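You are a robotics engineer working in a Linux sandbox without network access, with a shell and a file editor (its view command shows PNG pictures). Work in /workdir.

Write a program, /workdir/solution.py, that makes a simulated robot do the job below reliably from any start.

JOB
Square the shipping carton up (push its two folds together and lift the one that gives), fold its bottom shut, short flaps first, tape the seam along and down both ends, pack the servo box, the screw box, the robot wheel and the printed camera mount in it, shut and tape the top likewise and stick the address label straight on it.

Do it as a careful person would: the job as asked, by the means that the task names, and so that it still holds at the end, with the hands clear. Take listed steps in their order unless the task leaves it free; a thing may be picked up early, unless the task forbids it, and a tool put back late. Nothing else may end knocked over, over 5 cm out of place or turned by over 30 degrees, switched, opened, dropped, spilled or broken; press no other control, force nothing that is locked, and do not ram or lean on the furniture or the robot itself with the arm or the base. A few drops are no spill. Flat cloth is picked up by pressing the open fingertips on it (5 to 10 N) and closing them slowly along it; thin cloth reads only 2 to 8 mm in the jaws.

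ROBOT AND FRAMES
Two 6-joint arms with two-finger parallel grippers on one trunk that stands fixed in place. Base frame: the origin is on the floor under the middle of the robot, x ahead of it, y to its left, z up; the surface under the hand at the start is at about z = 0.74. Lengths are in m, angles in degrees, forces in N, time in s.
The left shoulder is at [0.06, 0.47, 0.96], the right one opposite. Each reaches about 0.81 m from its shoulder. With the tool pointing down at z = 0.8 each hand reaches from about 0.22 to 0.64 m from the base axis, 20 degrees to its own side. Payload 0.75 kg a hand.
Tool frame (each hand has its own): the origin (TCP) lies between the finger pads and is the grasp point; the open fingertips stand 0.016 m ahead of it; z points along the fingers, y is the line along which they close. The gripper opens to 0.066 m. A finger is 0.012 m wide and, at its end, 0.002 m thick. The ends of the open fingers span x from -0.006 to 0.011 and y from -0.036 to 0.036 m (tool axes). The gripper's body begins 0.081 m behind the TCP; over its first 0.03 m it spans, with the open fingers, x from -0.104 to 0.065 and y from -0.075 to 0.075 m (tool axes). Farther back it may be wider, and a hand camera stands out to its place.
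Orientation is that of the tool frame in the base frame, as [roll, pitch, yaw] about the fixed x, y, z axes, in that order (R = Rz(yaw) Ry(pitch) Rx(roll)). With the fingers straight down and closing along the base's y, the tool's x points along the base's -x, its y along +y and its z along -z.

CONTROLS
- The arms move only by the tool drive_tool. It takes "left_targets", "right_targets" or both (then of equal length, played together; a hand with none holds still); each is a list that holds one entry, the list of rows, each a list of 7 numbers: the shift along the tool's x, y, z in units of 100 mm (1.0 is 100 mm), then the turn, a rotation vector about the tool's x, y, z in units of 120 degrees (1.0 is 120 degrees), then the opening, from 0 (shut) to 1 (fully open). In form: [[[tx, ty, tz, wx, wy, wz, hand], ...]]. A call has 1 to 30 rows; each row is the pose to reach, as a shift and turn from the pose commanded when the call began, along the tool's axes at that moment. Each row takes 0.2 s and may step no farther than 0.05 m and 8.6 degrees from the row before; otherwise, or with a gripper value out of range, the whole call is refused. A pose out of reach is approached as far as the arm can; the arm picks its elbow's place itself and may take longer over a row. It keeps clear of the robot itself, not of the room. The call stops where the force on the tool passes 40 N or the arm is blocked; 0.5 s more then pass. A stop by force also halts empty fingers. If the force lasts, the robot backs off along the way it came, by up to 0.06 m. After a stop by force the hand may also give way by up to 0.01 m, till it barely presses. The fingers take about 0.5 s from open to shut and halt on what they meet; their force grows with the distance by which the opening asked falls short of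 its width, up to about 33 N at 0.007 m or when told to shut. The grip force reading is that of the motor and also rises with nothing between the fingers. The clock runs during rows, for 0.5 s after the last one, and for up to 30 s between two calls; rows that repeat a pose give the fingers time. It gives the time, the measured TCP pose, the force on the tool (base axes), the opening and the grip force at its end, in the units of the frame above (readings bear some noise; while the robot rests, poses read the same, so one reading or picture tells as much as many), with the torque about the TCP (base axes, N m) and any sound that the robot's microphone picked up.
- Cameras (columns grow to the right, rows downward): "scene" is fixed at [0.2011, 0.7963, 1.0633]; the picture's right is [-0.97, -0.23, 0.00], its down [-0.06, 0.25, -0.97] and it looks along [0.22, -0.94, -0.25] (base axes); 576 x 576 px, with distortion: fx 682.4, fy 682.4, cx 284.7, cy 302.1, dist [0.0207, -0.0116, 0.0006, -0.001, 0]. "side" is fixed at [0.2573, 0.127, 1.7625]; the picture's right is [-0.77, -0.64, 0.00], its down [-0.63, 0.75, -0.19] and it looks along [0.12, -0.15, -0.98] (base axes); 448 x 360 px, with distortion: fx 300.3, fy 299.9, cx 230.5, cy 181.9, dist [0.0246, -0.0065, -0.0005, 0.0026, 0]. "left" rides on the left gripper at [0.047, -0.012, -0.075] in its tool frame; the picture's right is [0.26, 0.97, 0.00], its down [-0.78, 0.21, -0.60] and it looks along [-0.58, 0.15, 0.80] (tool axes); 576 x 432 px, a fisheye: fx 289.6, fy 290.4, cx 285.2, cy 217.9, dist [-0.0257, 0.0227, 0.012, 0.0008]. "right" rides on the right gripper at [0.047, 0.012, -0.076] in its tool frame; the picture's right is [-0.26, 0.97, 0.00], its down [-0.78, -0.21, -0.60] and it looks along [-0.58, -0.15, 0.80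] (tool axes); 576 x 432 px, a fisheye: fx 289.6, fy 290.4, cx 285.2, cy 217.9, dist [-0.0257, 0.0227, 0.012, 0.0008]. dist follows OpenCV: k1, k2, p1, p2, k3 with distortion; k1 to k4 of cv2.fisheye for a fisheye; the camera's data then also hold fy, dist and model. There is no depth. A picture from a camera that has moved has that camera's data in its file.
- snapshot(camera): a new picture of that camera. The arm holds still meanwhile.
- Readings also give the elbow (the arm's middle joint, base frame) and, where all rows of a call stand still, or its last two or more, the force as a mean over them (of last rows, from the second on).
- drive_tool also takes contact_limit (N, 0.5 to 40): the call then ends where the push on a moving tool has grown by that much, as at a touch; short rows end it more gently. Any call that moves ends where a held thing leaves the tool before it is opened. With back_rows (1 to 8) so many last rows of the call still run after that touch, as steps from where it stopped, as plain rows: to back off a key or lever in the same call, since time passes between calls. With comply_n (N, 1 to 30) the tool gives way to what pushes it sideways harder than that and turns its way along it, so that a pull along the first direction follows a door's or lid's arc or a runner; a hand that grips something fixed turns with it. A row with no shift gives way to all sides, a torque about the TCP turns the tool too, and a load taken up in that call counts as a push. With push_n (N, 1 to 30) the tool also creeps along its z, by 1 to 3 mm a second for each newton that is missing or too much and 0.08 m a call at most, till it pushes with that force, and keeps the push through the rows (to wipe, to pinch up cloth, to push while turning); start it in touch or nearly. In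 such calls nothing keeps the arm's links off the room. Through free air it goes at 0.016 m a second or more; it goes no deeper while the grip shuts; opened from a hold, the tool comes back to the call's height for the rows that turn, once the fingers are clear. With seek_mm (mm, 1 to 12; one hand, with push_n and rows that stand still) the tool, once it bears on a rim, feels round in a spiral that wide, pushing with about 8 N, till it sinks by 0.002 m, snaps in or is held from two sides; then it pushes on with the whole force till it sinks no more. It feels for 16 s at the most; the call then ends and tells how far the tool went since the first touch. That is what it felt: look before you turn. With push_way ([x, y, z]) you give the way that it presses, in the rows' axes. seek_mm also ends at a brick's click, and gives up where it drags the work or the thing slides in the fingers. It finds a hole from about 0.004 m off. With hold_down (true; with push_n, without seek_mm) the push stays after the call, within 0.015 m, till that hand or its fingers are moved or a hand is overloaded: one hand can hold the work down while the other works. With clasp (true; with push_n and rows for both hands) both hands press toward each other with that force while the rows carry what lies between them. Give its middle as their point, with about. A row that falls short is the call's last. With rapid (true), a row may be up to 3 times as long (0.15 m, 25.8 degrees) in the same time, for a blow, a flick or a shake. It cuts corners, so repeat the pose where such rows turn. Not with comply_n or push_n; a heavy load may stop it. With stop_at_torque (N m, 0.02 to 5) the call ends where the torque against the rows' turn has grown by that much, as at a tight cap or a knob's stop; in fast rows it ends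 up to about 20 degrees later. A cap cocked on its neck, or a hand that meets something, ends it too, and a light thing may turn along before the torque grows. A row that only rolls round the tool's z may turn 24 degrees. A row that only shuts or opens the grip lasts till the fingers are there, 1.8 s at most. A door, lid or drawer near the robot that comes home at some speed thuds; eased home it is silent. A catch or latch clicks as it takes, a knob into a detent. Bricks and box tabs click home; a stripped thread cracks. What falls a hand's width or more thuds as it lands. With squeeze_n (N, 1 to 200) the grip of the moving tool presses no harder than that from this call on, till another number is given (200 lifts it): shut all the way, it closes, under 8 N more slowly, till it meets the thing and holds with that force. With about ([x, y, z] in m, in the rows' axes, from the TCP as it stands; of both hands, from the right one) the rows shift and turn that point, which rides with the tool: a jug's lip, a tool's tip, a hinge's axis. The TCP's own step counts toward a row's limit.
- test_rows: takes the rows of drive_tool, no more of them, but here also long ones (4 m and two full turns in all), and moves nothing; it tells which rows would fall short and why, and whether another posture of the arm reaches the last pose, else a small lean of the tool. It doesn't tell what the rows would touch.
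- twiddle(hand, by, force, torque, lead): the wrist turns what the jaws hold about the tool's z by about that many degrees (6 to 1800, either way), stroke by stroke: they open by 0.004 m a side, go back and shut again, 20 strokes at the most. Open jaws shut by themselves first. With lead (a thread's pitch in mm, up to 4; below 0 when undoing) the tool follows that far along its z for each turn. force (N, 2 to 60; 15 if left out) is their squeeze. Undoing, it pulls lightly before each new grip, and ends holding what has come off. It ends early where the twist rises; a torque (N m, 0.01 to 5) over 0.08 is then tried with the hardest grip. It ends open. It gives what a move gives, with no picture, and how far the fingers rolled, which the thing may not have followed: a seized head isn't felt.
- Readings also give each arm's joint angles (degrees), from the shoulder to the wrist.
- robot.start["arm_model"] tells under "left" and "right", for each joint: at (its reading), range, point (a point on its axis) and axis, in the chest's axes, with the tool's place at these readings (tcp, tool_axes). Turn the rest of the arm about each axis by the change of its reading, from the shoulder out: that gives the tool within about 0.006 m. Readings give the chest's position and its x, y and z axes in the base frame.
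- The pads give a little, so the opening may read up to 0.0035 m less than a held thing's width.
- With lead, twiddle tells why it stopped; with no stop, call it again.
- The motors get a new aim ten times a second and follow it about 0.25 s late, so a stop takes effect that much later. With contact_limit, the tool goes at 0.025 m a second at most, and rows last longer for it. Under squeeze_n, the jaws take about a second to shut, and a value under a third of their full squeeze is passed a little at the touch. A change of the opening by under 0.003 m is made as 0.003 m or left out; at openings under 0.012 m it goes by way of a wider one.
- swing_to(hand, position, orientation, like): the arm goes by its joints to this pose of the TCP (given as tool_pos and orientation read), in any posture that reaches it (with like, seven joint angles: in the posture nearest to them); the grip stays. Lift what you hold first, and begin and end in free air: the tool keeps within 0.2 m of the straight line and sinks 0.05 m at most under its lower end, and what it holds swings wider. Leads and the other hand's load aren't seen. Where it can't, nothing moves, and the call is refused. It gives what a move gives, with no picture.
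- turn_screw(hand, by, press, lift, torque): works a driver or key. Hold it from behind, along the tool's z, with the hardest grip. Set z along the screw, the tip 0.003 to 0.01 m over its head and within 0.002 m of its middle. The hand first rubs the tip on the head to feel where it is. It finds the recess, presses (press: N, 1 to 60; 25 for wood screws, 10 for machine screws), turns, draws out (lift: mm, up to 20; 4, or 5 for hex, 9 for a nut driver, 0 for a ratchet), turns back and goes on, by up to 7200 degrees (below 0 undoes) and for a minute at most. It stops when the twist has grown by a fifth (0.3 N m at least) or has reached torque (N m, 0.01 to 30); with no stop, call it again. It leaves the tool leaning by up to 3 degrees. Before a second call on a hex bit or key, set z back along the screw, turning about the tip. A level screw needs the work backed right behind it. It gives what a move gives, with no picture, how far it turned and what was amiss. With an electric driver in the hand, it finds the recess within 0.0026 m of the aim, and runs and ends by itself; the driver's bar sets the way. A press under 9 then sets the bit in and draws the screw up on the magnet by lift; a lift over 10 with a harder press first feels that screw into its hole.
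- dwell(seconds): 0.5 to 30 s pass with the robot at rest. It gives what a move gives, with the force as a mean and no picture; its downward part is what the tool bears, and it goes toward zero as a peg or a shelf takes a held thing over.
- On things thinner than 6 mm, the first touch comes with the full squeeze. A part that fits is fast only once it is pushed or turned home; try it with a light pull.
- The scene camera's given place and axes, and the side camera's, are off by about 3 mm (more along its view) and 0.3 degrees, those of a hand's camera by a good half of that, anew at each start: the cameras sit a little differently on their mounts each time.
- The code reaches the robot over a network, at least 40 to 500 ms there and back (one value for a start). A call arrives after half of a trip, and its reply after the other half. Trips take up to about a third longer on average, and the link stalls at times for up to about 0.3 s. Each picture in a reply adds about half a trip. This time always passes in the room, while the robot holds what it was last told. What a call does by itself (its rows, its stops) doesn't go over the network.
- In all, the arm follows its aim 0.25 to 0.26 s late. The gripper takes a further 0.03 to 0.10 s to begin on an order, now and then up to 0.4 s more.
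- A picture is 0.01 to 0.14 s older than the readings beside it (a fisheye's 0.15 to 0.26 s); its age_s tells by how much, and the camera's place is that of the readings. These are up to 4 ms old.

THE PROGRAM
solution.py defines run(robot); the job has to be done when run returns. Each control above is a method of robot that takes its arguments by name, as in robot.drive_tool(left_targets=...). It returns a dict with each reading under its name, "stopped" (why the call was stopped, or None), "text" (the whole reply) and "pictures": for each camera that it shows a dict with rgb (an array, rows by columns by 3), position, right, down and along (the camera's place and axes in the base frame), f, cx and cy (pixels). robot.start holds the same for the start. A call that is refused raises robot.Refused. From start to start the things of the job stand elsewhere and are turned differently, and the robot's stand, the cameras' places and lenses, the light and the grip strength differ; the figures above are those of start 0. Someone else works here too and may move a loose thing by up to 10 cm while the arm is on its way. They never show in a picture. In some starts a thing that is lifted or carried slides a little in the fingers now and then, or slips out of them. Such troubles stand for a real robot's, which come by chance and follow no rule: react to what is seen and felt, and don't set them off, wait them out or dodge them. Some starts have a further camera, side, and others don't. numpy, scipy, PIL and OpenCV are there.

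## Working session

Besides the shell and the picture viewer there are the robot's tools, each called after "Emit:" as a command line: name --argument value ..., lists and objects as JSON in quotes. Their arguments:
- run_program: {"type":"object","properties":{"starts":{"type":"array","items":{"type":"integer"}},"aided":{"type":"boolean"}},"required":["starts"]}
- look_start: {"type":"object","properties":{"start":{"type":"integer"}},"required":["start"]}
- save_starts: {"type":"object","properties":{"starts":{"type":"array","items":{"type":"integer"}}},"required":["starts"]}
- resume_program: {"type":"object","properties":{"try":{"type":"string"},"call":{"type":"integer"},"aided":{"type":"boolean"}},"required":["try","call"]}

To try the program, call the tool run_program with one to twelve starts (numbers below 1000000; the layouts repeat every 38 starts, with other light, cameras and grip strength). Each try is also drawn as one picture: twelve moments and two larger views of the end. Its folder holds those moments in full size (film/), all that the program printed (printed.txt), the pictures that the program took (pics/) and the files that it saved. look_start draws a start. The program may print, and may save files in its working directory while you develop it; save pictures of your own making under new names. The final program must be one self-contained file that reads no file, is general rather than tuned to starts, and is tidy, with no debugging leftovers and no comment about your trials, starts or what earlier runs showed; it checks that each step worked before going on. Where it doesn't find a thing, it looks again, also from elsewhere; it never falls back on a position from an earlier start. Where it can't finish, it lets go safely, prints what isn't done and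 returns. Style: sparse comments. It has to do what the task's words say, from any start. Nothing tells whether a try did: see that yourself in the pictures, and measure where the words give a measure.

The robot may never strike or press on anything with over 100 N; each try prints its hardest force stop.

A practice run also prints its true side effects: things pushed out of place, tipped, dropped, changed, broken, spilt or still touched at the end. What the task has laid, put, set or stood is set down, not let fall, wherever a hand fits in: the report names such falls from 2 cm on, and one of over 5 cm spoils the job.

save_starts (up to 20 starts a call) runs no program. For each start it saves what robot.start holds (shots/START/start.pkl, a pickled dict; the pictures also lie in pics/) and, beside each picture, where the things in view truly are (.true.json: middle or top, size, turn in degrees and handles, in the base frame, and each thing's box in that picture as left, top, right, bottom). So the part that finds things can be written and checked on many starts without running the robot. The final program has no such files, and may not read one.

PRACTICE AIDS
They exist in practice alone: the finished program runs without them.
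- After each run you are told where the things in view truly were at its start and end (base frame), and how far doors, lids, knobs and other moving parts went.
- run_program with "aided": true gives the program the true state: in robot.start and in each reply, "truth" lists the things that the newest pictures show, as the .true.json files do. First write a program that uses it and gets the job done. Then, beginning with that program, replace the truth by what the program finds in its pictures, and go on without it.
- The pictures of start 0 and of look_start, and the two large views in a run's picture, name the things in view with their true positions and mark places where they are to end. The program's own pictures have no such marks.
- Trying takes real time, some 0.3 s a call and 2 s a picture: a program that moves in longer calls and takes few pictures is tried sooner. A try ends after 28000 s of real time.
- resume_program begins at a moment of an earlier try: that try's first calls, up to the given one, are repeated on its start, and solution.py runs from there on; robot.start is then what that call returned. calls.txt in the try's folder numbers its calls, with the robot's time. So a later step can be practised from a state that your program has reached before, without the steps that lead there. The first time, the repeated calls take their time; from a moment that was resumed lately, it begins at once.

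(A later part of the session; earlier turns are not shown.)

```bash
cd /workdir && cat src/job5.py src/job6.py src/job7.py
```

```text
    def straddle(self, height=0.0, push=FREE):
        """The open left hand with a finger on each long flap."""
        top, u, w = self.rim()
        return (*by_tip(top - 0.062 * u + (height + 0.008) * Z, pointing(self.box[2], 50)), OPEN, push)

    def hold_shut(self):
        arm = self.left
        self.bot.travel({arm: [self.straddle(0.08), self.straddle()]}, self.height, OPEN)
        self.bot.move({arm: [self.straddle(0.055)]})
        self.bot.settle(arm)
        self.bot.move({arm: [self.straddle(0.03, -4 * Z), self.straddle(0.01, -12 * Z), self.straddle(0, -16 * Z)]}, step=0.01, insist=2)

    def gun_arc(self, rises):
        """The right hand on the handle while the gun leans by so many degrees on its nose."""
        a = heading(self.gun[2])
        p = vec(*self.gun[:2], GUN_Z) + turn(Z, self.gun[2]) @ GUN_GRIP
        return [(p + 0.23 * ((1 - cos(rise)) * a / 2 + sin(rise) * Z), pointing(self.gun[2], 75)) for rise in rises]

    def take_gun(self):
        """Lifts the gun by the end of its handle and lets it swing into line with the hand."""
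        arm = self.right
        for _ in range(4):
            (pose,) = self.gun_arc([0])
            self.bot.travel({arm: [moved(hover(pose, 0.16), 0.04 * heading(self.gun[2])), pose]}, self.height, OPEN)
            before, found = self.gun, find_gun([self.bot.look(arm)], around(self.gun, 0.14))
            if found is None:
                found = find_gun(sum(self.views(FARTHER[:1] + SURVEY[:1]).values(), []))
            self.gun = before if found is None else found
            if found is None or norm((found - before) * (1, 1, 0.002)) > 0.04:
                continue
            pose, *arc = self.gun_arc((0, 15, 30, 45, 60, 75))
            self.bot.move({arm: [(*hover(pose, 0.05), 0.05)]})
            self.bot.settle(arm)
            self.bot.move({arm: [pose]}, step=0.02)
            self.bot.settle(arm, tries=1)
            self.bot.grip(arm, 0, squeeze_n=200)
            if 0.012 < arm.gap < 0.028:
                hanging = arc[-1][0] + 0.04 * Z, pointing(self.gun[2], 90)
                self.bot.move({arm: [(*point, None, 2 * Z) for point in arc] + [moved(arc[-1], 0.04 * Z), hanging]}, step=0.025, insist=1)
                for squeeze in (20, 12, 8):
                    self.bot.grip(arm, 0, squeeze_n=squeeze)
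                self.bot.grip(arm, 0, squeeze_n=200)
                if arm.gap > 0.012:
                    arm.nose, arm.weight = ROLLER, 3.0
                    return self.bot.move({arm: [(None, None, None, FREE)]})
            self.release(arm, arm.goal, OPEN)
        raise Failed('the tape gun could not be taken')

    def lay_gun(self):
        arm = self.right
        arc = self.gun_arc((80, 68, 56, 44, 32, 20, 10, 4, 0))
        self.bot.travel({arm: [moved(arc[0], 0.03 * Z)] + arc}, 1.06)
        arm.nose, arm.weight = FREE, 0
        self.bot.move({arm: arc}, step=0.02, insist=1)
        self.release(arm, arc[-1], 0.05)

    def rolling(self, along, height, lean, play=0.0, push=FREE):
        """The right hand with the gun's roller at a place by the seam; play is how far its nose has yielded upwards in the grip."""
        top, u, w = self.rim()
        nose = self.right.nose + play * Y
        R = frame(slant(-u, lean), x=-w) @ spun(np.cross(unit(nose), unit(ROLLER)))
        return top + along * u + (height + 0.003) * Z - R @ nose, R, 0, push

    def see_roller(self, along=None):
        """Finds with the left camera how far the gun has swung aside; along is where its roller bears on the seam."""
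        arm, (top, u, w), shot = self.right, self.rim(), self.bot.look(self.left)
        p, R = arm.pose
        centre = p + R @ arm.nose
        if along is not None:
            centre = top + along * u + 0.015 * Z + (centre - top) @ w * w
        up, k = unit(np.cross(centre - shot.eye, w)), np.arange(-90, 91) / 1000
        tape = shot.at(shot.colour('tape'), shot.project(centre + k[:, None, None] * w + k[95:125, None] * up))
        bands = np.convolve(tape.mean(1), np.ones(55), 'same') / 48
        if bands.max() > 0.4:
            arm.nose = arm.nose + X * k[bands > bands.max() - 0.02].mean() / (R[:, 0] @ w)
        return bands.max() > 0.4

    def tape(self):
        """Tapes from the middle of the seam to its right end and down the wall, and cuts."""
        def roll(*where, step=0.012):
            self.bot.move({self.left: [self.straddle(0, hold)], arm: [moved(self.rolling(*where), aside * w)]}, step=step, insist=1)
            heard.append(self.bot.heard)

        def steer():
            return np.clip(aside + 0.7 * (arm.short @ w - aside), -0.02, 0.02)

        arm, (top, u, w), hold, aside, heard = self.right, self.rim(), -16 * Z, 0.0, []
        self.bot.travel({arm: [self.rolling(0.02, 0.07, 42), self.rolling(0, 0, 33, 0.034), self.rolling(0.122, -0.04, 4)]}, 1.15)
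        for height in (0.04, 0.026):
            if not self.see_roller():
                raise Failed('the tape gun is not to be seen')
            roll(-0.024, height, 40, step=0.03)
            self.bot.settle(arm)
        self.see_roller()
        roll(-0.024, 0.012, 40)
        for along, lean in ((-0.022, 34), (-0.008, 34), (0.01, 35), (0.03, 35), (0.05, 34), (0.07, 29), (0.086, 21), (0.098, 12)):
            roll(along, 0.012, lean, 0.034, 1.5 * u - 4.5 * Z)
            self.see_roller(along)
            aside = steer()
        hold = hold + 4 * u
        roll(0.108, 0.012, 5, 0, 2 * u)
        for out, low in ((0.128, -0.014), (0.136, -0.022)):
            roll(out, 0.01, 4, 0, 2 * u)
            wall, aside = 0.12, steer()
            roll(out + max(0, arm.short @ u), low, 3)
            for height in np.linspace(low, -0.039, 4):
                roll(wall, height, 3, 0, -6.5 * u)
                wall, aside = np.clip(wall - arm.short @ u, 0.106, 0.13), steer()
            if arm.short[2] > -0.006:
                break
        aside = 0.0
        roll(0.138, -0.045, 8, -0.02)
        roll(0.14, -0.038, 50, -0.02, step=0.03)
        self.bot.settle(arm)
        for out, lean, force in ((0.008, 51, 0), (0.002, 52, 4), (0, 53, 6), (0, 56, 6), (-0.003, 52, 8), (-0.003, 48, 8), (-0.005, 55, 9), (-0.005, 60, 9)):
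            roll(wall + out, -0.038, lean, -0.02, -force * u)
            if 'snap' in heard[-1]:
                break
        roll(0.16, -0.025, 54, -0.02, step=0.02)
        self.bot.move({self.left: [self.straddle(), self.straddle(0.08)]}, step=0.02, insist=1)

    def see_tape(self):
        """Whether the left and the right half of the seam are taped, each with its tail down the wall."""
        shots = self.see_box(self.flaps(90, 90, 90, 90), self.flaps(53, 90, 53, 90))
        top, u, w = self.rim()
        self.bot.travel({arm: [(top - 0.09 * way - 0.17 * slant(way, 38), pointing(bearing(way), 52))]
                         for arm, way in ((self.left, u), (self.right, -u))}, self.height, OPEN)
        shots += [self.bot.look(arm) for arm in self.arms]
        return [min(self.box[4::2]) > 72 and least_tape(shots, top + 0.003 * Z, end * u, w) > 0.12 for end in (-1, 1)]

    def seal(self):
        """Tapes one half of the seam, turns the carton round and tapes the other."""
        left = right = False
        for _ in range(5):
            self.turn_box(-93, right)
            self.hold_shut()
            self.take_gun()
            self.tape()
            self.lay_gun()
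            left, right = self.see_tape()
            if left and right:
                return
        raise Failed('the seam could not be taped')

    def cage(self, by, shift):
        """Paths on which the open hands, each astride one of two opposite upright edges, turn the carton and shift it."""
        def path(arm, corner, dip, follow):
            poses, home = [], 120 if arm is self.left else -100
            for out, up, t in [(0.014, 0.06, 0), (0.014, 0, 0)] + [(0.001, 0, t) for t in np.linspace(0, 1, 7)] + [(0.014, 0, 1), (0.014, 0.06, 1)]:
                yaw = self.box[2] + by * t
                away = yaw + corner
                tip = top + t * shift + turn(Z, yaw) @ (np.sign(heading(corner)) * (0.1085, 0.0785, 0)) + (out - 0.033) * heading(away)
                lean = away + np.clip((1 - follow) * wrap(home - away), -32, 32)
                poses.append(by_tip(tip + (up - 0.035) * Z, frame(slant(-heading(lean), dip), y=heading(away - 90))))
            return poses

        top, plans = self.rim()[0], []
        for corner in (45, 135, 225, 315):
            if abs(wrap(self.box[2] + by / 2 + corner - 120)) < 65:
                best = {arm: max(((self.grade(arm, poses, OPEN, self.fixtures()), poses) for dip in dips for follow in (1, 0.6, 0.2)
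                                  for poses in [path(arm, corner + 90 - 90 * arm.side, dip, follow)]), key=lambda plan: plan[0])
                        for arm, dips in ((self.left, (55, 63, 47)), (self.right, (68, 76, 60)))}
                plans.append((min(grade for grade, _ in best.values()), {arm: poses for arm, (_, poses) in best.items()}))
        return max(plans, key=lambda plan: plan[0])

    def turn_box(self, yaw, about=False):
        """Turns the standing carton to a direction, or by half a turn more, and brings it back to the site."""
        for _ in range(8):
            by, shift = yaw - 180 * about - self.box[2], flat(self.site - self.box[:3])
            if abs(by) < 6 and norm(shift) < 0.022:
                self.box[2] += 180 * about
                return
            for strokes in (1, 2, 3, 4):
                grade, paths = self.cage(by / strokes, shift)
                if grade > 0.6 and abs(by) < 100 * strokes:
                    break
            self.bot.travel(paths, self.height, OPEN)
            self.bot.settle(*self.arms, within=0.004, tries=1)
            self.bot.move({arm: path[1:3] for arm, path in paths.items()}, step=0.015, insist=1)
            self.follow({arm: path[3:-2] for arm, path in paths.items()}, 0.014)
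            self.bot.move({arm: path[-2:] for arm, path in paths.items()}, step=0.02, insist=1)
            guess = self.box + np.r_[shift[:2], by / strokes, np.zeros(5)]
            self.see_box(guess, (guess + self.box) / 2, self.box)
        raise Failed('the carton could not be turned')

    def tip_over(self):
        """Clasps the end walls by their upper near corners and lays the carton on its far wall, the open end towards the robot."""
        def at(arm, spot, force, out=0.0):
            way = u * arm.side
            return (*by_pad(spot - (0.108 + out) * way, bearing(way), 55, OPEN), force * way)

        self.turn_box(-83)
        top, u, w = self.rim()
        corner = top - 0.06 * w - 0.016 * Z
        edge = flat(top) + (self.front + 0.025 + 0.105 * abs(u[0]) - top[0]) / w[0] * w + TABLE * Z
        reach = math.hypot(0.138, corner[2] - TABLE)
        arc = [edge + reach * (sin(a) * w + cos(a) * Z) for a in (6, 16, 26, 36, 44, 50)]
        spots = [corner, corner + 0.02 * Z, edge + (reach + 0.004) * Z] + arc
        self.bot.travel({arm: [at(arm, corner + 0.04 * Z, 0, 0.02)] + [at(arm, spot, 0) for spot in spots] for arm in self.arms}, self.height, OPEN)
        self.bot.move({arm: [at(arm, corner, 0, 0.015)] for arm in self.arms})
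        self.bot.settle(*self.arms)
        self.bot.move({arm: [at(arm, corner, 0), at(arm, corner, 3), at(arm, corner, 6)] for arm in self.arms}, step=0.008)
        for spot in spots[1:]:
            self.bot.move({arm: [at(arm, spot, 6)] for arm in self.arms}, step=0.01, insist=1)
        self.bot.move({arm: [at(arm, arc[-1], 0), at(arm, arc[-1], 0, 0.02), at(arm, arc[-1] + 0.06 * Z, 0, 0.025)] for arm in self.arms}, step=0.015)
        self.height = 0.97
        self.tube = self.see_tube(np.r_[(edge + ON_FLAPS * w)[:2], self.box[2]], (90,), 90)

    def stowing(self, name, height=0.0):
        """The right hand with an item over its place in the carton, leaning so that it keeps off the flaps."""
        (top, u, w), (along, side) = self.rim(), SLOTS[name]
        end = np.sign(along)
        R = turn(w, -6 * end) @ turn(u, 13 * side) @ pointing(bearing(-end * u), 90)
        along = np.interp(height, (0.035, 0.05), (along, end * min(abs(along), 0.03)))
        return flat(top) + along * u + 0.032 * side * w + (TABLE + 0.038 + height) * Z, R

    def lower(self, name):
        """Brings the held item down into the carton; False if something is in the way."""
        arm = self.right
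        for height in (0.09, 0.07, 0.05, 0.035, 0.018, 0):
            self.bot.move({arm: [self.stowing(name, height)]}, step=0.02)
            if arm.pose[0][2] > self.stowing(name, height)[0][2] + 0.012:
                return False
            self.bot.settle(arm, within=0.003, tries=int(height in (0.09, 0.035)))
        return True

    def upright_grip(self, name, place):
        """The grade of the right hand's best grip from straight above, across the item's narrow side, and that grip."""
        solids = self.obstacles(name)
        grips = [grasp for grasp in grasps(name) if grasp[1] == 90 and (grasp[0] % 180 == 0 or name in ROUND_ABOUT)]
        return max((self.grade(self.right, [holding(place, grasp), hover(holding(place, grasp))], min(grasp[2] + 0.02, OPEN), solids), grasp)
                   for grasp in grips)

    def convey(self, name):
        """Brings an item within the right hand's reach."""
        spots = [np.r_[self.dock + (dx, dy), yaw] for dy in (0, -0.015, 0.015) for dx in (0, 0.03, 0.06) for yaw in range(0, 360, 30)]
        grades = [self.upright_grip(name, spot)[0] for spot in spots]
        spots = [spot for spot, grade in zip(spots, grades) if grade > max(0.6 * max(grades), 0)]
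        grade, grasp, target, arm = max(((*self.plan_shift(arm, name, spots), arm) for arm in self.arms), key=lambda plan: plan[0])
        if grade <= 0:
            return self.nudge(name)
        self.shift(arm, name, grasp, target)
        self.rest(arm)

    def stow(self, name):
        """Puts an item into the carton; False if it has to be tried again."""
        arm, (grade, grasp) = self.right, self.upright_grip(name, self.items[name])
        if grade < 0.3:
            self.convey(name)
            grade, grasp = self.upright_grip(name, self.items[name])
        if grade <= 0 or not self.pick(arm, name, grasp):
            return False
        self.bot.travel({arm: [self.stowing(name, 0.18), self.stowing(name)]}, self.height)
        fit = Fit([self.bot.look(arm)], lambda x: [standing(self.depth, *x)], self.box, np.r_[PLACE, 5, [10] * 4], (16, 10, 6, 4, 3))
        if fit.share > 0.5:
            self.box = fit.x
        down = arm.gap > grasp[2] - 0.008 and fit.share > 0.5 and self.lower(name)
        if down:
            self.open(arm, grasp[2] + 0.012)
        self.bot.move({arm: [self.stowing(name, height) for height in (0.035, 0.05, 0.18) if height > arm.pose[0][2] - TABLE - 0.038]}, step=0.025, insist=1)
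        if not down and arm.gap > grasp[2] - 0.008:
            self.put_back(arm)
        self.open(arm, OPEN)
        self.see_box(self.box)
        if spot_item([self.bot.look(arm)], name, around(self.box, 0.09))[1] > 0.1:
            del self.items[name]
            return True
        self.search(name)
        return False

    def pack(self):
        for name in list(self.items):
            for _ in range(5):
                self.spread()
                self.rest(self.left)
                near, far = 0.082 - FLAP * np.sin(np.radians(self.box[4::2]))
                self.body = [solid(*self.box[:3], (0.222, near + far, 0.18), 0, (far - near) / 2)]
                if self.stow(name):
                    break
            else:
                raise Failed('the %s could not be packed' % name)

    def plan_label(self):
        """The left hand's skew against the label, and its way onto the loose end and off the feeder."""
        def grade(skew, path):
            laying = [on_label(aim - back * u + up * Z, bearing(u), dip, skew) for back, up, dip in ((0, 0.075, 20), (0.06, 0.01, 25))]
            return min(self.grade(self.left, path, 0.03, [solid(*self.box[:3], (0.218, 0.158, 0.106))]), self.left.ease(laying) / 12, 0.7)

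        (x, y, yaw), (top, u, w) = self.label, self.rim()
        way, aim = heading(yaw), top - 0.045 * u - LABEL_ASIDE * w
        end = vec(x, y, LABEL_Z + 0.002) - LABEL[0] / 2 * way
        steps = (0.032, 0.03), (0.03, 0.005), (0, 0), (0.01, 0.03), (0.035, 0.09)
        return max(((skew, [on_label(end - back * way + up * Z, yaw, dip, skew) for back, up in steps])
                    for skew in (0, -15, 15, -30, 30, -45) for dip in (20, 27, 34)), key=lambda plan: grade(*plan))

    def take_label(self):
        """Pinches the label's loose end and peels it off the feeder; gives the hand's skew against it."""
        arm = self.left
        self.rest(self.right)
        for wide in (1.0, 1.3, 1.0):
            found = find_label(self.watch(vec(*self.label[:2], LABEL_Z), [arm], wide), around(self.label, 0.16))
            if found is not None and norm((found - self.label) * (1, 1, 0.002)) < 0.012:
                break
            self.label = self.label if found is None else found
        else:
            raise Failed('the label is not on its feeder')
        skew, path = self.plan_label()
        self.bot.travel({arm: path}, self.height, 0.024)
        self.bot.move({arm: path[1:2]})
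        self.bot.settle(arm)
        self.bot.move({arm: path[2:3]}, step=0.015)
        self.bot.settle(arm, within=0.003, tries=1)
        self.bot.grip(arm, 0, squeeze_n=15)
        self.bot.wait(0.5)
        self.bot.move({arm: path[3:]}, step=0.012, insist=2)
        return skew

    def smoothing(self, along, gap, height=0.0, push=FREE):
        top, u, w = self.rim()
        return (*by_tip(top + along * u - LABEL_ASIDE * w + (height + 0.002) * Z, pointing(bearing(-u), 65)), gap, push)

    def lay_label(self, skew):
        """Lines the held label up over the near flap, lays it down and presses its far end on; False if the hand is empty."""
        def at(back, up, dip=20, gap=0.0):
            return (*on_label(end - back * u + up * Z, yaw, dip, skew), gap)

        left, right, (top, u, w) = self.left, self.right, self.rim()
        end = aim = top - 0.045 * u - 0.008 * w + 0.002 * Z
        yaw, guess = bearing(u), np.r_[aim[:2], bearing(u), aim[2] + 0.075]
        self.bot.travel({right: [(aim + 0.18 * u + 0.17 * Z, pointing(bearing(-u), 55))]}, HIGH, OPEN)
        self.bot.travel({left: [at(0, 0.075), at(0.014, 0.006, 25), at(0.07, 0.012, 25)]}, 0.97)
        for _ in range(4):
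            self.bot.settle(left)
            shots = [self.bot.look(right)]
            fit = max((Fit(shots, lambda x: [held_label(*x)], guess + (0, 0, k, 0), (0.012, 0.012, 10, 0.005), (24, 16, 10, 6, 4, 3)[skip:])
                       for k in (0, -12, 12) for skip in (0, 2)), key=lambda fit: fit.share)
            if fit.share < 0.3:
                return False
            off = (guess - fit.x) * (1 if fit.share > 0.65 else 0.5)
            end, yaw = end + flat(off), yaw + off[2]
            if norm(off[:3] * (1, 1, 0.002)) < 0.005:
                break
            self.bot.move({left: [at(0, 0.075)]})
        end = end + (0.008 - LABEL_ASIDE) * w
        self.bot.move({left: [at(0, 0.075)]})
        self.bot.settle(left)
        for pose in (at(0, 0.052), at(0.003, 0.035), at(0.007, 0.02, 22), at(0.01, 0.007, 25)):
            self.bot.move({left: [pose]}, step=0.01)
            left.correct(0.5)
        self.bot.travel({right: [self.smoothing(0.045, 0.04, 0.03), self.smoothing(0, 0.04)]}, 0.9, 0.04)
        self.bot.settle(right)
        for along in (0.045, 0.015):
            self.bot.move({right: [self.smoothing(along, 0.04, 0.008), self.smoothing(along, 0.04, 0, -6 * Z), ()]}, step=0.012)
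            if along > 0.02:
                self.bot.move({right: [self.smoothing(along, 0.04, 0.008)]})
        self.bot.move({left: [at(0.01, 0.011, 25, 0.014)] * 3 + [at(0.06, 0.011, 25, 0.014), at(0.09, 0.08, 35, OPEN)]}, step=0.01, insist=2, squeeze_n=200)
        return True

    def smooth_label(self):
        """The left hand steadies the carton while the right hand strokes the label from end to end."""
        top, u, w = self.rim()
        steady = [(*by_tip(top - 0.088 * u + 0.04 * w + up * Z, pointing(bearing(u), 50)), 0.03, -force * Z) for up, force in ((0.04, 0), (0.002, 0), (0.002, 12))]
        self.bot.travel({self.left: steady}, 0.9, 0.03)
        self.bot.move({self.left: steady}, step=0.015)
        for gap in (0.052, 0.018):
            for end in (-0.052, 0.052):
                self.bot.move({self.right: [self.smoothing(self.right.goal[0] @ u - top @ u - 0.007, None, 0.012), self.smoothing(0, gap, 0.012), (),
                                            self.smoothing(0, gap, 0, -5 * Z), self.smoothing(end, gap, 0, 2 * np.sign(end) * u - 5 * Z)]}, step=0.012)
        self.bot.move({self.left: steady[::-1], self.right: [self.smoothing(0.052, 0.018), self.smoothing(0.052, 0.018, 0.05)]}, step=0.02)

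    def stick_label(self):
        for _ in range(3):
            skew = self.take_label()
            if self.lay_label(skew):
                self.smooth_label()
                shots, (top, u, w) = self.see_box(self.box), self.rim()
                fit = Fit(shots, lambda x: [label(*x, top[2] + 0.002)], np.r_[(top - LABEL_ASIDE * w)[:2], bearing(u)], PLACE, (20, 12, 6, 4, 3))
                if fit.share < 0.5 or abs(fit.x[2] - bearing(u)) > 6:
                    raise Failed('the label does not lie straight')
                return
            self.bot.grip(self.left, OPEN, squeeze_n=200)
        raise Failed('the label could not be taken')

    def let_go(self):
        """Lays down what the hands hold and takes them clear."""
        if self.right.weight:
            self.lay_gun()
        for arm in self.arms:
            if arm in self.held:
                self.put_back(arm)
        self.bot.move({arm: [(None, None, None, FREE), highest(arm, *arm.goal, arm.goal[0][2] + 0.06)] for arm in self.arms},
                      step=0.02, insist=1, squeeze_n=200)
        self.rest(*self.arms)
```

```bash
cd /workdir && cat src/see.py src/scene.py src/plan.py
```

```text
# ----------------------------------------------------------- model fitting

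def block(centre, axes, size):
    """The six faces of a cuboid, each as a corner and two sides."""
    e = (axes * np.asarray(size)).T
    low = centre - e.sum(0) / 2
    return np.array([[low + k * e[i], e[i - 1], e[i - 2]] for i in range(3) for k in (0, 1)])


def hits(eye, rays, faces):
    """Distance along each ray to each face, infinite where it misses."""
    n = np.cross(faces[:, 1], faces[:, 2])
    nn = (n * n).sum(1)[:, None]
    first, second = np.cross(faces[:, 2], n) / nn, np.cross(n, faces[:, 1]) / nn
    rel = eye - faces[:, 0]
    t = -(rel * n).sum(1) / (rays @ n.T + 1e-15)
    s, r = (rel * first).sum(1) + t * (rays @ first.T), (rel * second).sum(1) + t * (rays @ second.T)
    return np.where((t > 0) & (s >= 0) & (s <= 1) & (r >= 0) & (r <= 1), t, np.inf)


class Edges:
    """Points on the visible edges of some faces, each matched to an edge in the picture."""

    def __init__(self, shot, colour, faces, reach):
        self.shot = shot
        spacing = 0.01 if colour == 'card' else 0.005
        index, place, way = [], [], []
        for i in range(len(faces)):
            for k in (0, 1):
                n = max(1, round(norm(faces[i, 1 + k]) / spacing))
                for side in (0, 1):
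                    for t in (np.arange(n) + 0.5) / n:
                        index.append(i)
                        place.append((1, t, side) if k == 0 else (1, side, t))
                        way.append(1 + k)
        self.index, self.place = np.array(index), np.array(place)
        points = self.points(faces)
        px = shot.project(points)
        along = shot.project(points + faces[self.index, way] * 1e-3) - px
        normal = np.column_stack([along[:, 1], -along[:, 0]]) / (np.linalg.norm(along, axis=1)[:, None] + 1e-12)
        depth = np.linalg.norm(points - shot.eye, axis=1)
        seen = hits(shot.eye, (points - shot.eye) / depth[:, None], faces).min(1) > depth - 0.004
        seen &= shot.inside(px) & ((points - shot.eye) @ shot.axes[:, 2] > 0.2 * depth)
        fore, aft, *close = (hits(shot.eye, shot.rays(px + k * normal), faces) for k in (3.5, -3.5, 0.7, -0.7))
        free = [np.isinf(t.min(1)) for t in (fore, aft, *close)]
        outline = (free[0] != free[1]) & np.where(free[0], free[2], free[3])
        n = np.cross(faces[:, 1], faces[:, 2])
        n /= np.linalg.norm(n, axis=1)[:, None]
        crease = ~free[0] & ~free[1] & (np.abs((n[fore.argmin(1)] * n[aft.argmin(1)]).sum(1)) < 0.85)
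        keep = seen & (outline | crease)
        normal[free[1]] *= -1
        self.index, self.place, self.found, self.normal, self.outline = (
            v[keep] for v in (self.index, self.place, px, normal, outline))
        self.sure = self.shown = np.zeros(0)
        if keep.any():
            self.search(colour, reach)

    def points(self, faces):
        return np.einsum('ij,ijk->ik', self.place, faces[self.index])

    def search(self, colour, reach):
        shot, k = self.shot, np.arange(-reach - 4, reach + 4.1)
        line = self.found[:, None] + k[None, :, None] * self.normal[:, None]
        log, own = shot.at(shot.log, line), shot.at(shot.colour(colour), line)
        blind = 1 - shot.inside(line) * (1 if colour in ('slate', 'pale') else 1 - shot.at(shot.colour('dark'), line))
        step = np.linalg.norm(log[:, 2:] - log[:, :-2], axis=2)
        before, step, after = step[:, 2:-4], step[:, 3:-3], step[:, 4:-2]
        inner, outer = np.maximum(own[:, :-8], own[:, 1:-7]), np.minimum(own[:, 8:], own[:, 7:-1])
        hidden = np.maximum(blind[:, 8:], blind[:, :-8])
        fits = np.where(self.outline[:, None], inner * (1 - 0.8 * outer), 0.5 * inner * outer) * (1 - hidden)
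        score = fits * np.tanh(step / 0.25) * (step >= before) * (step > after)
        best = (score * np.exp(-0.7 * (k[4:-4] / reach) ** 2)).argmax(1)
        pick = (np.arange(len(best)), best)
        shift = k[4:-4][best] + 0.5 * (before[pick] - after[pick]) / np.minimum(before[pick] - 2 * step[pick] + after[pick], -1e-6)
        self.found = self.found + shift[:, None] * self.normal
        self.sure, self.shown = score[pick], self.outline & (hidden[:, reach] < 0.5)

    def misses(self, faces):
        return ((self.shot.project(self.points(faces)) - self.found) * self.normal).sum(1)


class Fit:
    """Moves the numbers x of a model, which gives (colour, faces) pairs, till its edges meet those in the pictures."""

    def __init__(self, shots, model, x, sigma, reaches=(14, 9, 6, 4, 3), prior=None):
        x, sigma = np.array(x, float), np.array(sigma, float)
        prior = x if prior is None else prior
        for reach in reaches:
            edges = [(i, Edges(shot, *part, reach)) for i, part in enumerate(model(x)) for shot in shots]
            sure = np.concatenate([e.sure for _, e in edges])

            def misses(x):
                parts = model(x)
                return np.concatenate([e.misses(parts[i][1]) for i, e in edges])
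            r = misses(x)
            J = np.column_stack([misses(x + d) - r for d in np.diag(sigma) * 1e-3]) * 1e3
            step = np.zeros(len(x))
            for scale in (1, 0.6, 0.4, 0.3):
                weight = sure / (1 + ((r + J @ step) / (scale * reach)) ** 2) ** 2 / (0.5 * reach) ** 2
                H = J.T @ (J * weight[:, None]) + np.eye(len(x))
                step = -np.linalg.solve(H, J.T @ (weight * r) + (x - prior) / sigma)
            x = x + sigma * step
        met = (np.abs(misses(x)) < 2) & (sure > 0.15)
        shown = np.concatenate([e.shown for _, e in edges]) > 0
        self.x, self.spread = x, sigma * np.sqrt(np.diag(np.linalg.inv(H)))
        self.count, self.share = int(met.sum()), (met & shown).sum() / (shown.sum() + 5)


class Sketch:
    """A coarse copy of a picture that tells how well some card faces explain its colours and edges."""

    def __init__(self, shot, near):
        px = shot.project(near)
        low, high = np.clip([px.min(0), px.max(0)], 0, shot.rgb.shape[1::-1])
        px = np.stack(np.meshgrid(*(np.arange(a, b + 9, 3) for a, b in zip(low, high))), -1)
        self.eye, self.rays, seen = shot.eye, shot.rays(px).reshape(-1, 3), shot.inside(px)
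        self.card, log = (2 * shot.at(shot.colour('card'), px) - 1) * seen, shot.at(shot.log, px)
        self.steps = []
        for axis, kernel in enumerate((np.ones((3, 1)), np.ones((1, 3)))):
            step = np.tanh(np.linalg.norm(np.diff(log, axis=axis), axis=2) / 0.2)
            self.steps.append(((step + cv2.dilate(step, kernel)) / 2 - 0.4) * np.delete(seen, 0, axis))

    def scores(self, faces, index, options):
        """One score for each option of the face at an index."""
        depths = hits(self.eye, self.rays, np.delete(faces, index, 0))
        depth = depths.min(1)
        rest = np.where(np.isinf(depth), -1, depths.argmin(1))
        scores = []
        for face in options:
            ids = np.where(hits(self.eye, self.rays, face[None])[:, 0] < depth, len(faces), rest).reshape(self.card.shape)
            scores.append(0.3 * self.card[ids >= 0].sum() + sum(step[np.diff(ids, axis=axis) != 0].sum() for axis, step in enumerate(self.steps)))
        return np.array(scores)


def swung(shots, model, x):
    """The standing carton with each flap turned to where the pictures show it best."""
    faces = model(*x[:4], *[-45] * 4)[1]
    near = np.concatenate([faces[:, 0] + a * faces[:, 1] + b * faces[:, 2] for a in (0, 0.5, 1) for b in (0, 1.3)])
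    x, sketches = np.array(x, float), [Sketch(shot, near) for shot in shots]
    for i in (4, 6, 5, 7) * 2:
        angles = np.arange(-60, 93, 3) if i % 2 == 0 else np.arange(-12, 103, 3)
        options = [model(*x[:i], angle, *x[i + 1:])[1][i] for angle in angles]
        x[i] = angles[(sum(sketch.scores(model(*x)[1], i, options) for sketch in sketches) - np.abs(angles - x[i]) / 20).argmax()]
    return x


def overlay(shots, model, x, steps):
    """Moves the first numbers of a model, in ever smaller steps, to where it covers most of its colour and least else."""
    def cover(x):
        corners = np.einsum('kj,ijl->ikl', rim, model(x)[1])
        total = 0
        for shot, worth in zip(shots, worths):
            mask = np.zeros(worth.shape, np.uint8)
            for face in (4 * shot.project(corners)).astype(np.int32):
                cv2.fillPoly(mask, [face], 1, shift=4)
            total += worth[mask > 0].sum()
        return total

    rim = np.array([(1, *k) for k in ((0, 0), (0.5, 0), (1, 0), (1, 0.5), (1, 1), (0.5, 1), (0, 1), (0, 0.5))])
    worths = [((2 * shot.colour(model(x)[0]) - 1) * (1 - (0 if shot.fingers is None else shot.fingers)))[::4, ::4] for shot in shots]
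    best, moves = (cover(x), np.array(x, float)), np.eye(len(x))[:len(steps)] * np.array(steps)[:, None]
    for scale in (1, 1, 1, 1, 0.5, 0.5, 0.5, 0.25, 0.25):
        for move in moves * scale:
            best = max([best] + [(cover(best[1] + k * move), best[1] + k * move) for k in (-1, 1)], key=lambda b: b[0])
    return best[1]


def spot(shots, colour, z, patches, area, yaws, pitch=0.003):
    """The best match, seen from above, of rectangles (weight, x, y, length, width): x, y, yaw and its score."""
    n = math.ceil(max(math.hypot(abs(x) + a / 2, abs(y) + b / 2) for _, x, y, a, b in patches) / pitch)
    points = grid(*((low - n * pitch, high + n * pitch) for low, high in area), pitch, z)
    votes = count = 0
    for shot in shots:
        px = shot.project(points)
        seen = shot.inside(px) * ramp(np.linalg.norm(points - shot.eye, axis=-1), 0.8, 0.35)
        votes, count = votes + seen * (2 * shot.at(shot.colour(colour), px) - 1), count + seen
    plan = (votes / (count + 0.3)).astype(np.float32)
    cells, best = (np.indices((2 * n + 1,) * 2) - n) * pitch, (0, 0, 0, -1)
    for yaw in yaws:
        u, w = cells[0] * cos(yaw) + cells[1] * sin(yaw), cells[1] * cos(yaw) - cells[0] * sin(yaw)
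        mask = np.zeros(u.shape, np.float32)
        for weight, x, y, a, b in patches:
            mask[(np.abs(u - x) < a / 2) & (np.abs(w - y) < b / 2)] = weight
        mask = np.where(mask > 0, mask / mask[mask > 0].sum(), -mask / mask[mask < 0].sum()) / 2
        _, score, _, (j, i) = cv2.minMaxLoc(cv2.matchTemplate(plan, mask, cv2.TM_CCORR))
        best = max(best, (*points[i + n, j + n, :2], yaw, score), key=lambda b: b[3])
    return vec(*best[:3]), best[3]


def ringed(length, width, ring):
    return (-1, 0, 0, length + 2 * ring, width + 2 * ring), (1, 0, 0, length, width)


# ------------------------------------------------------------------ finding

PLACE = vec(0.02, 0.02, 15)
BENCH = (0.2, 0.7), (-0.35, 0.42)


def around(place, reach=0.13):
    return tuple((v - reach, v + reach) for v in place[:2])


def spot_flat(shots):
    (x, y, yaw), score = spot(shots, 'card', TABLE, ringed(0.36, 0.25, 0.04), ((0.25, 0.65), (-0.55, 0.2)), range(-175, 5, 5), 0.006)
    return np.r_[(x, y) - WIDE / 2 * heading(yaw)[:2], yaw]


def spot_item(shots, name, area=BENCH):
    colour, size = ITEMS[name]
    if colour == 'orange':
        return spot(shots, colour, TABLE + size[2], ringed(0.034, 0.034, 0.014), area, (0, 45), 0.002)
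    return spot(shots, colour, TABLE + 0.6 * size[2], ringed(*size[:2], 0.018), area, range(0, 180, 15))


def calibrate(arms, shots):
    """Finds each arm's joint and camera offsets as those with which all its pictures agree about the flat carton and two boxes."""
    def things(x, which, count):
        for arm, faults in zip(which, x[3 * count:].reshape(len(which), -1)):
            for shot in shots[arm]:
                shot.place(faults)
        return [lying(*x[:3])] + [item(name, *x[3 + 3 * i:6 + 3 * i]) for i, name in enumerate(boxes[:count - 1])]

    left, right = arms
    boxes, rough = list(ITEMS)[:2], (36, 28, 22, 16, 12, 8, 5)
    first = Fit(shots[right], lambda x: things(x, [right], 1), np.r_[spot_flat(shots[right]), 0 * FAULTS], np.r_[PLACE * 2, FAULTS], rough)
    places = np.concatenate([first.x[:3]] + [spot_item(shots[left], name)[0] for name in boxes])
    second = Fit(shots[left], lambda x: things(x, [left], 3), np.r_[places, 0 * FAULTS], np.r_[PLACE / 2, PLACE * 2, PLACE * 2, FAULTS], rough)
    both = Fit(shots[left] + shots[right], lambda x: things(x, arms, 3), np.r_[second.x, first.x[3:]],
               np.r_[np.tile(PLACE * 2, 3), FAULTS, FAULTS], (16, 10, 6, 4, 3), np.r_[second.x[:9], 0 * FAULTS, 0 * FAULTS])
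    things(both.x, arms, 3)
    return both.x[9:].reshape(2, -1) if both.share > 0.65 else None


def find_flat(shots):
    fit = Fit(shots, lambda x: [lying(*x)], spot_flat(shots), PLACE)
    return fit.x if fit.share > 0.6 else None


def best_fit(shots, model, guesses, sigma, good=0.8):
    """The best of the fits from some first guesses, then from where these lead by colour; ends early at a good one."""
    best = None
    for k, guess in enumerate(list(guesses) * 2):
        if k >= len(guesses):
            guess = overlay(shots, lambda x: model(*x), guess, 1.5 * sigma[:4])
        fit = Fit(shots, lambda x: [model(*x)], guess, sigma, (30, 20, 14, 9, 6, 4, 3)[2 * (k >= len(guesses)):])
        best = fit if best is None or fit.share > best.share else best
        if best.share > good:
            break
    return best


def find_item(shots, name, area=BENCH):
    place, score = spot_item(shots, name, area)
    if name == 'robot wheel' or score < 0.25:
        return place if score >= 0.25 else None
    fits = [Fit(shots, lambda x: [item(name, *x)], place + (0, 0, k), PLACE, (10, 6, 4, 3)) for k in (0, 45, 90, 135)]
    best = max(fits, key=lambda fit: fit.share)
    return best.x if best.share > 0.3 else None


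def find_label(shots, area=((0.35, 0.75), (-0.3, 0.4))):
    """The label's middle and the way from its loose end to the feeder."""
    patches = (-1, 0, 0, 0.17, 0.17), (1, 0, 0, 0.115, 0.115), (-1, -0.026, 0, *LABEL), (0, -0.08, 0, 0.04, 0.2)
    (x, y, yaw), score = spot(shots, 'slate', LABEL_Z, patches, area, range(-70, 71, 7), 0.004)
    fit = Fit(shots, lambda x: [label(*x)], (x - 0.026 * cos(yaw), y - 0.026 * sin(yaw), yaw), PLACE, (10, 6, 4, 3))
    return fit.x if score > 0.25 and fit.share > 0.25 else None


def find_gun(shots, area=((0.3, 0.68), (-0.78, -0.2))):
    patches = (-1, -0.035, 0, 0.28, 0.11), (1, -0.09, -0.018, 0.12, 0.022), (1, 0.036, 0.01, 0.05, 0.05)
    place, score = spot(shots, 'red', GUN_Z + 0.02, patches, area, range(-60, 61, 5), 0.004)
    fit = Fit(shots, lambda x: [handle(*x)], place, PLACE, (10, 6, 4, 3))
    return fit.x if score > 0.35 and fit.share > 0.3 else None


def find_rims(shots):
    """Where the table ends towards the robot and on the left."""
    def rim(points, axis):
        top = np.mean([np.where(s.inside(px := s.project(points)), 2 * s.at(s.colour('pale'), px) - 1, 0) for s in shots], 0)
        run = np.cumsum(np.percentile(top, 70, axis=1 - axis))
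        return run.argmin() if axis == 0 else run.argmax()
    front = 0.15 + 0.005 * rim(grid((0.15, 0.4), (-0.55, 0.2), 0.005), 0)
    return front, 0.1 + 0.005 * rim(grid((front + 0.02, 0.55), (0.1, 0.6), 0.005), 1)


def least_tape(shots, top, way, across):
    """By how much the worst stretch of half a seam and its tail is more orange than the card beside it, in its best view."""
    stretches = [(top + k * way, way, Z) for k in (0.01, 0.03, 0.05, 0.07, 0.09)] + [(top + 0.1085 * way - k * Z, Z, way) for k in (0.02, 0.04)]
    contrasts = []
    for middle, along, normal in stretches:
        points = middle + vec(-0.046, -0.038, -0.014, -0.008, 0.008, 0.014, 0.038, 0.046)[:, None, None] * across + np.linspace(-0.006, 0.006, 5)[:, None] * along
        views = [shot.at(shot.a - shot.b, px).mean(1) for shot in shots
                 if shot.inside(px := shot.project(points)).all() and unit(shot.eye - middle) @ normal > 0.2]
        contrasts.append(max((np.median(view[2:6]) - np.median(view[[0, 1, 6, 7]]) for view in views), default=0))
    return min(contrasts)


# ----------------------------------------------------------------- planning

def grasps(name):
    """Turn against the item, dip and width of each grip on two opposite sides."""
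    colour, size = ITEMS[name]
    turns = range(0, 360, 30) if colour == 'orange' else (90, 270) if colour == 'yellow' else (0, 180, 90, 270)
    return [(k, dip, size[0] if k % 180 else size[1]) for k in turns for dip in (90, 78, 66, 54, 42, 102, 114)
            if size[0] < 0.06 or k % 180 == 0]


def holding(place, grasp, floor=TABLE):
    return vec(place[0], place[1], floor + 0.021), pointing(place[2] + grasp[0], grasp[1])


def hover(pose, by=0.1):
    return pose[0] + by * unit(Z - pose[1][:, 2]), pose[1]


def moved(pose, by):
    return (pose[0] + by, *pose[1:])


def edge_on(tip, azimuth, dip, across=None):
    """Shut fingers with the flat of their tip ahead, the camera towards the robot."""
    return by_tip(tip, frame(slant(heading(azimuth), dip), x=heading(wrap(azimuth + 90, 180) + 180 if across is None else across)))


def by_pad(spot, azimuth, dip, gap):
    """Open fingers, one over the other, with the end of the lower one's pad at a spot."""
    p, R = edge_on(spot, azimuth, dip)
    return p + R[:, 1] * np.sign(R[2, 1]) * gap / 2, R, gap


def near_fold(place, skew, dip=55, raised=0.0):
    """The left hand at the fold that stays down; raised turns that fold up about the front wall's other end."""
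    tip = vec(place[0], place[1], TABLE + 0.001) + heading(place[2]) * (LONG / 2 - 0.003 - LONG * cos(raised)) + Z * LONG * sin(raised)
    return edge_on(tip, place[2] + skew, 55 + (dip - 55) * raised / 50)


def far_fold(place, square):
    """The right hand with the edge of its tip in the fold that rises."""
    tip = vec(place[0], place[1], TABLE + 0.0077) + heading(place[2]) * (LONG / 2 + 0.003 + WIDE * cos(square))
    return edge_on(tip + Z * (WIDE - 0.017) * sin(square), place[2] + 180, 70)


def stand_path(start, end, depth, along, dip):
    """The left hand on the upper flap while the tube turns from its front wall onto the end that is depth from its middle."""
    path = []
    for t in np.linspace(0, 1, 10):
        x, y, yaw = start[:3] + (end - start[:3]) * t
        u, tip = heading(yaw), 90 * t
        centre = vec(x, y, TABLE + 0.0785 * cos(tip) + depth * sin(tip))
        path.append((centre + turn(u, 90 - tip) @ (along * u + 0.0769 * heading(yaw + 90) + 0.115 * Z),
                     turn(u, min(90 - tip, 72)) @ pointing(yaw, dip)))
    return path


def standing_up(arm, start, end, depth):
    return max((stand_path(start, end, depth, *grip) for grip in ((-0.04, 50), (-0.055, 50), (-0.055, 42), (-0.055, 57), (-0.06, 35))),
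               key=lambda path: min(arm.ease(path), 14))


def pressing(side, places, spot, dip):
    """An open hand on one spot of the flat carton at each of its places."""
    tips = [vec(x, y, TABLE + 0.009) + turn(Z, yaw) @ vec(*spot, 0) for x, y, yaw in places]
    azimuth = bearing(tips[0] + tips[-1] - 2 * shoulder(side)) - (places[0][2] + places[-1][2]) / 2
    return [by_tip(tip, pointing(azimuth + place[2], dip)) for tip, place in zip(tips, places)]


def on_label(end, yaw, dip, skew):
    """The left hand on the faces of the label's end, which slopes down by dip."""
    R = turn(heading(yaw + 90), dip) @ frame(heading(yaw + skew), x=heading(yaw + skew - 90))
    return by_tip(end + 0.013 * slant(heading(yaw), dip), R)


SLOTS = {'servo box': (-0.03, 1), 'screw box': (-0.025, -1), 'robot wheel': (0.045, -1), 'camera mount': (0.035, 1)}
ROUND_ABOUT = 'robot wheel', 'camera mount'
```

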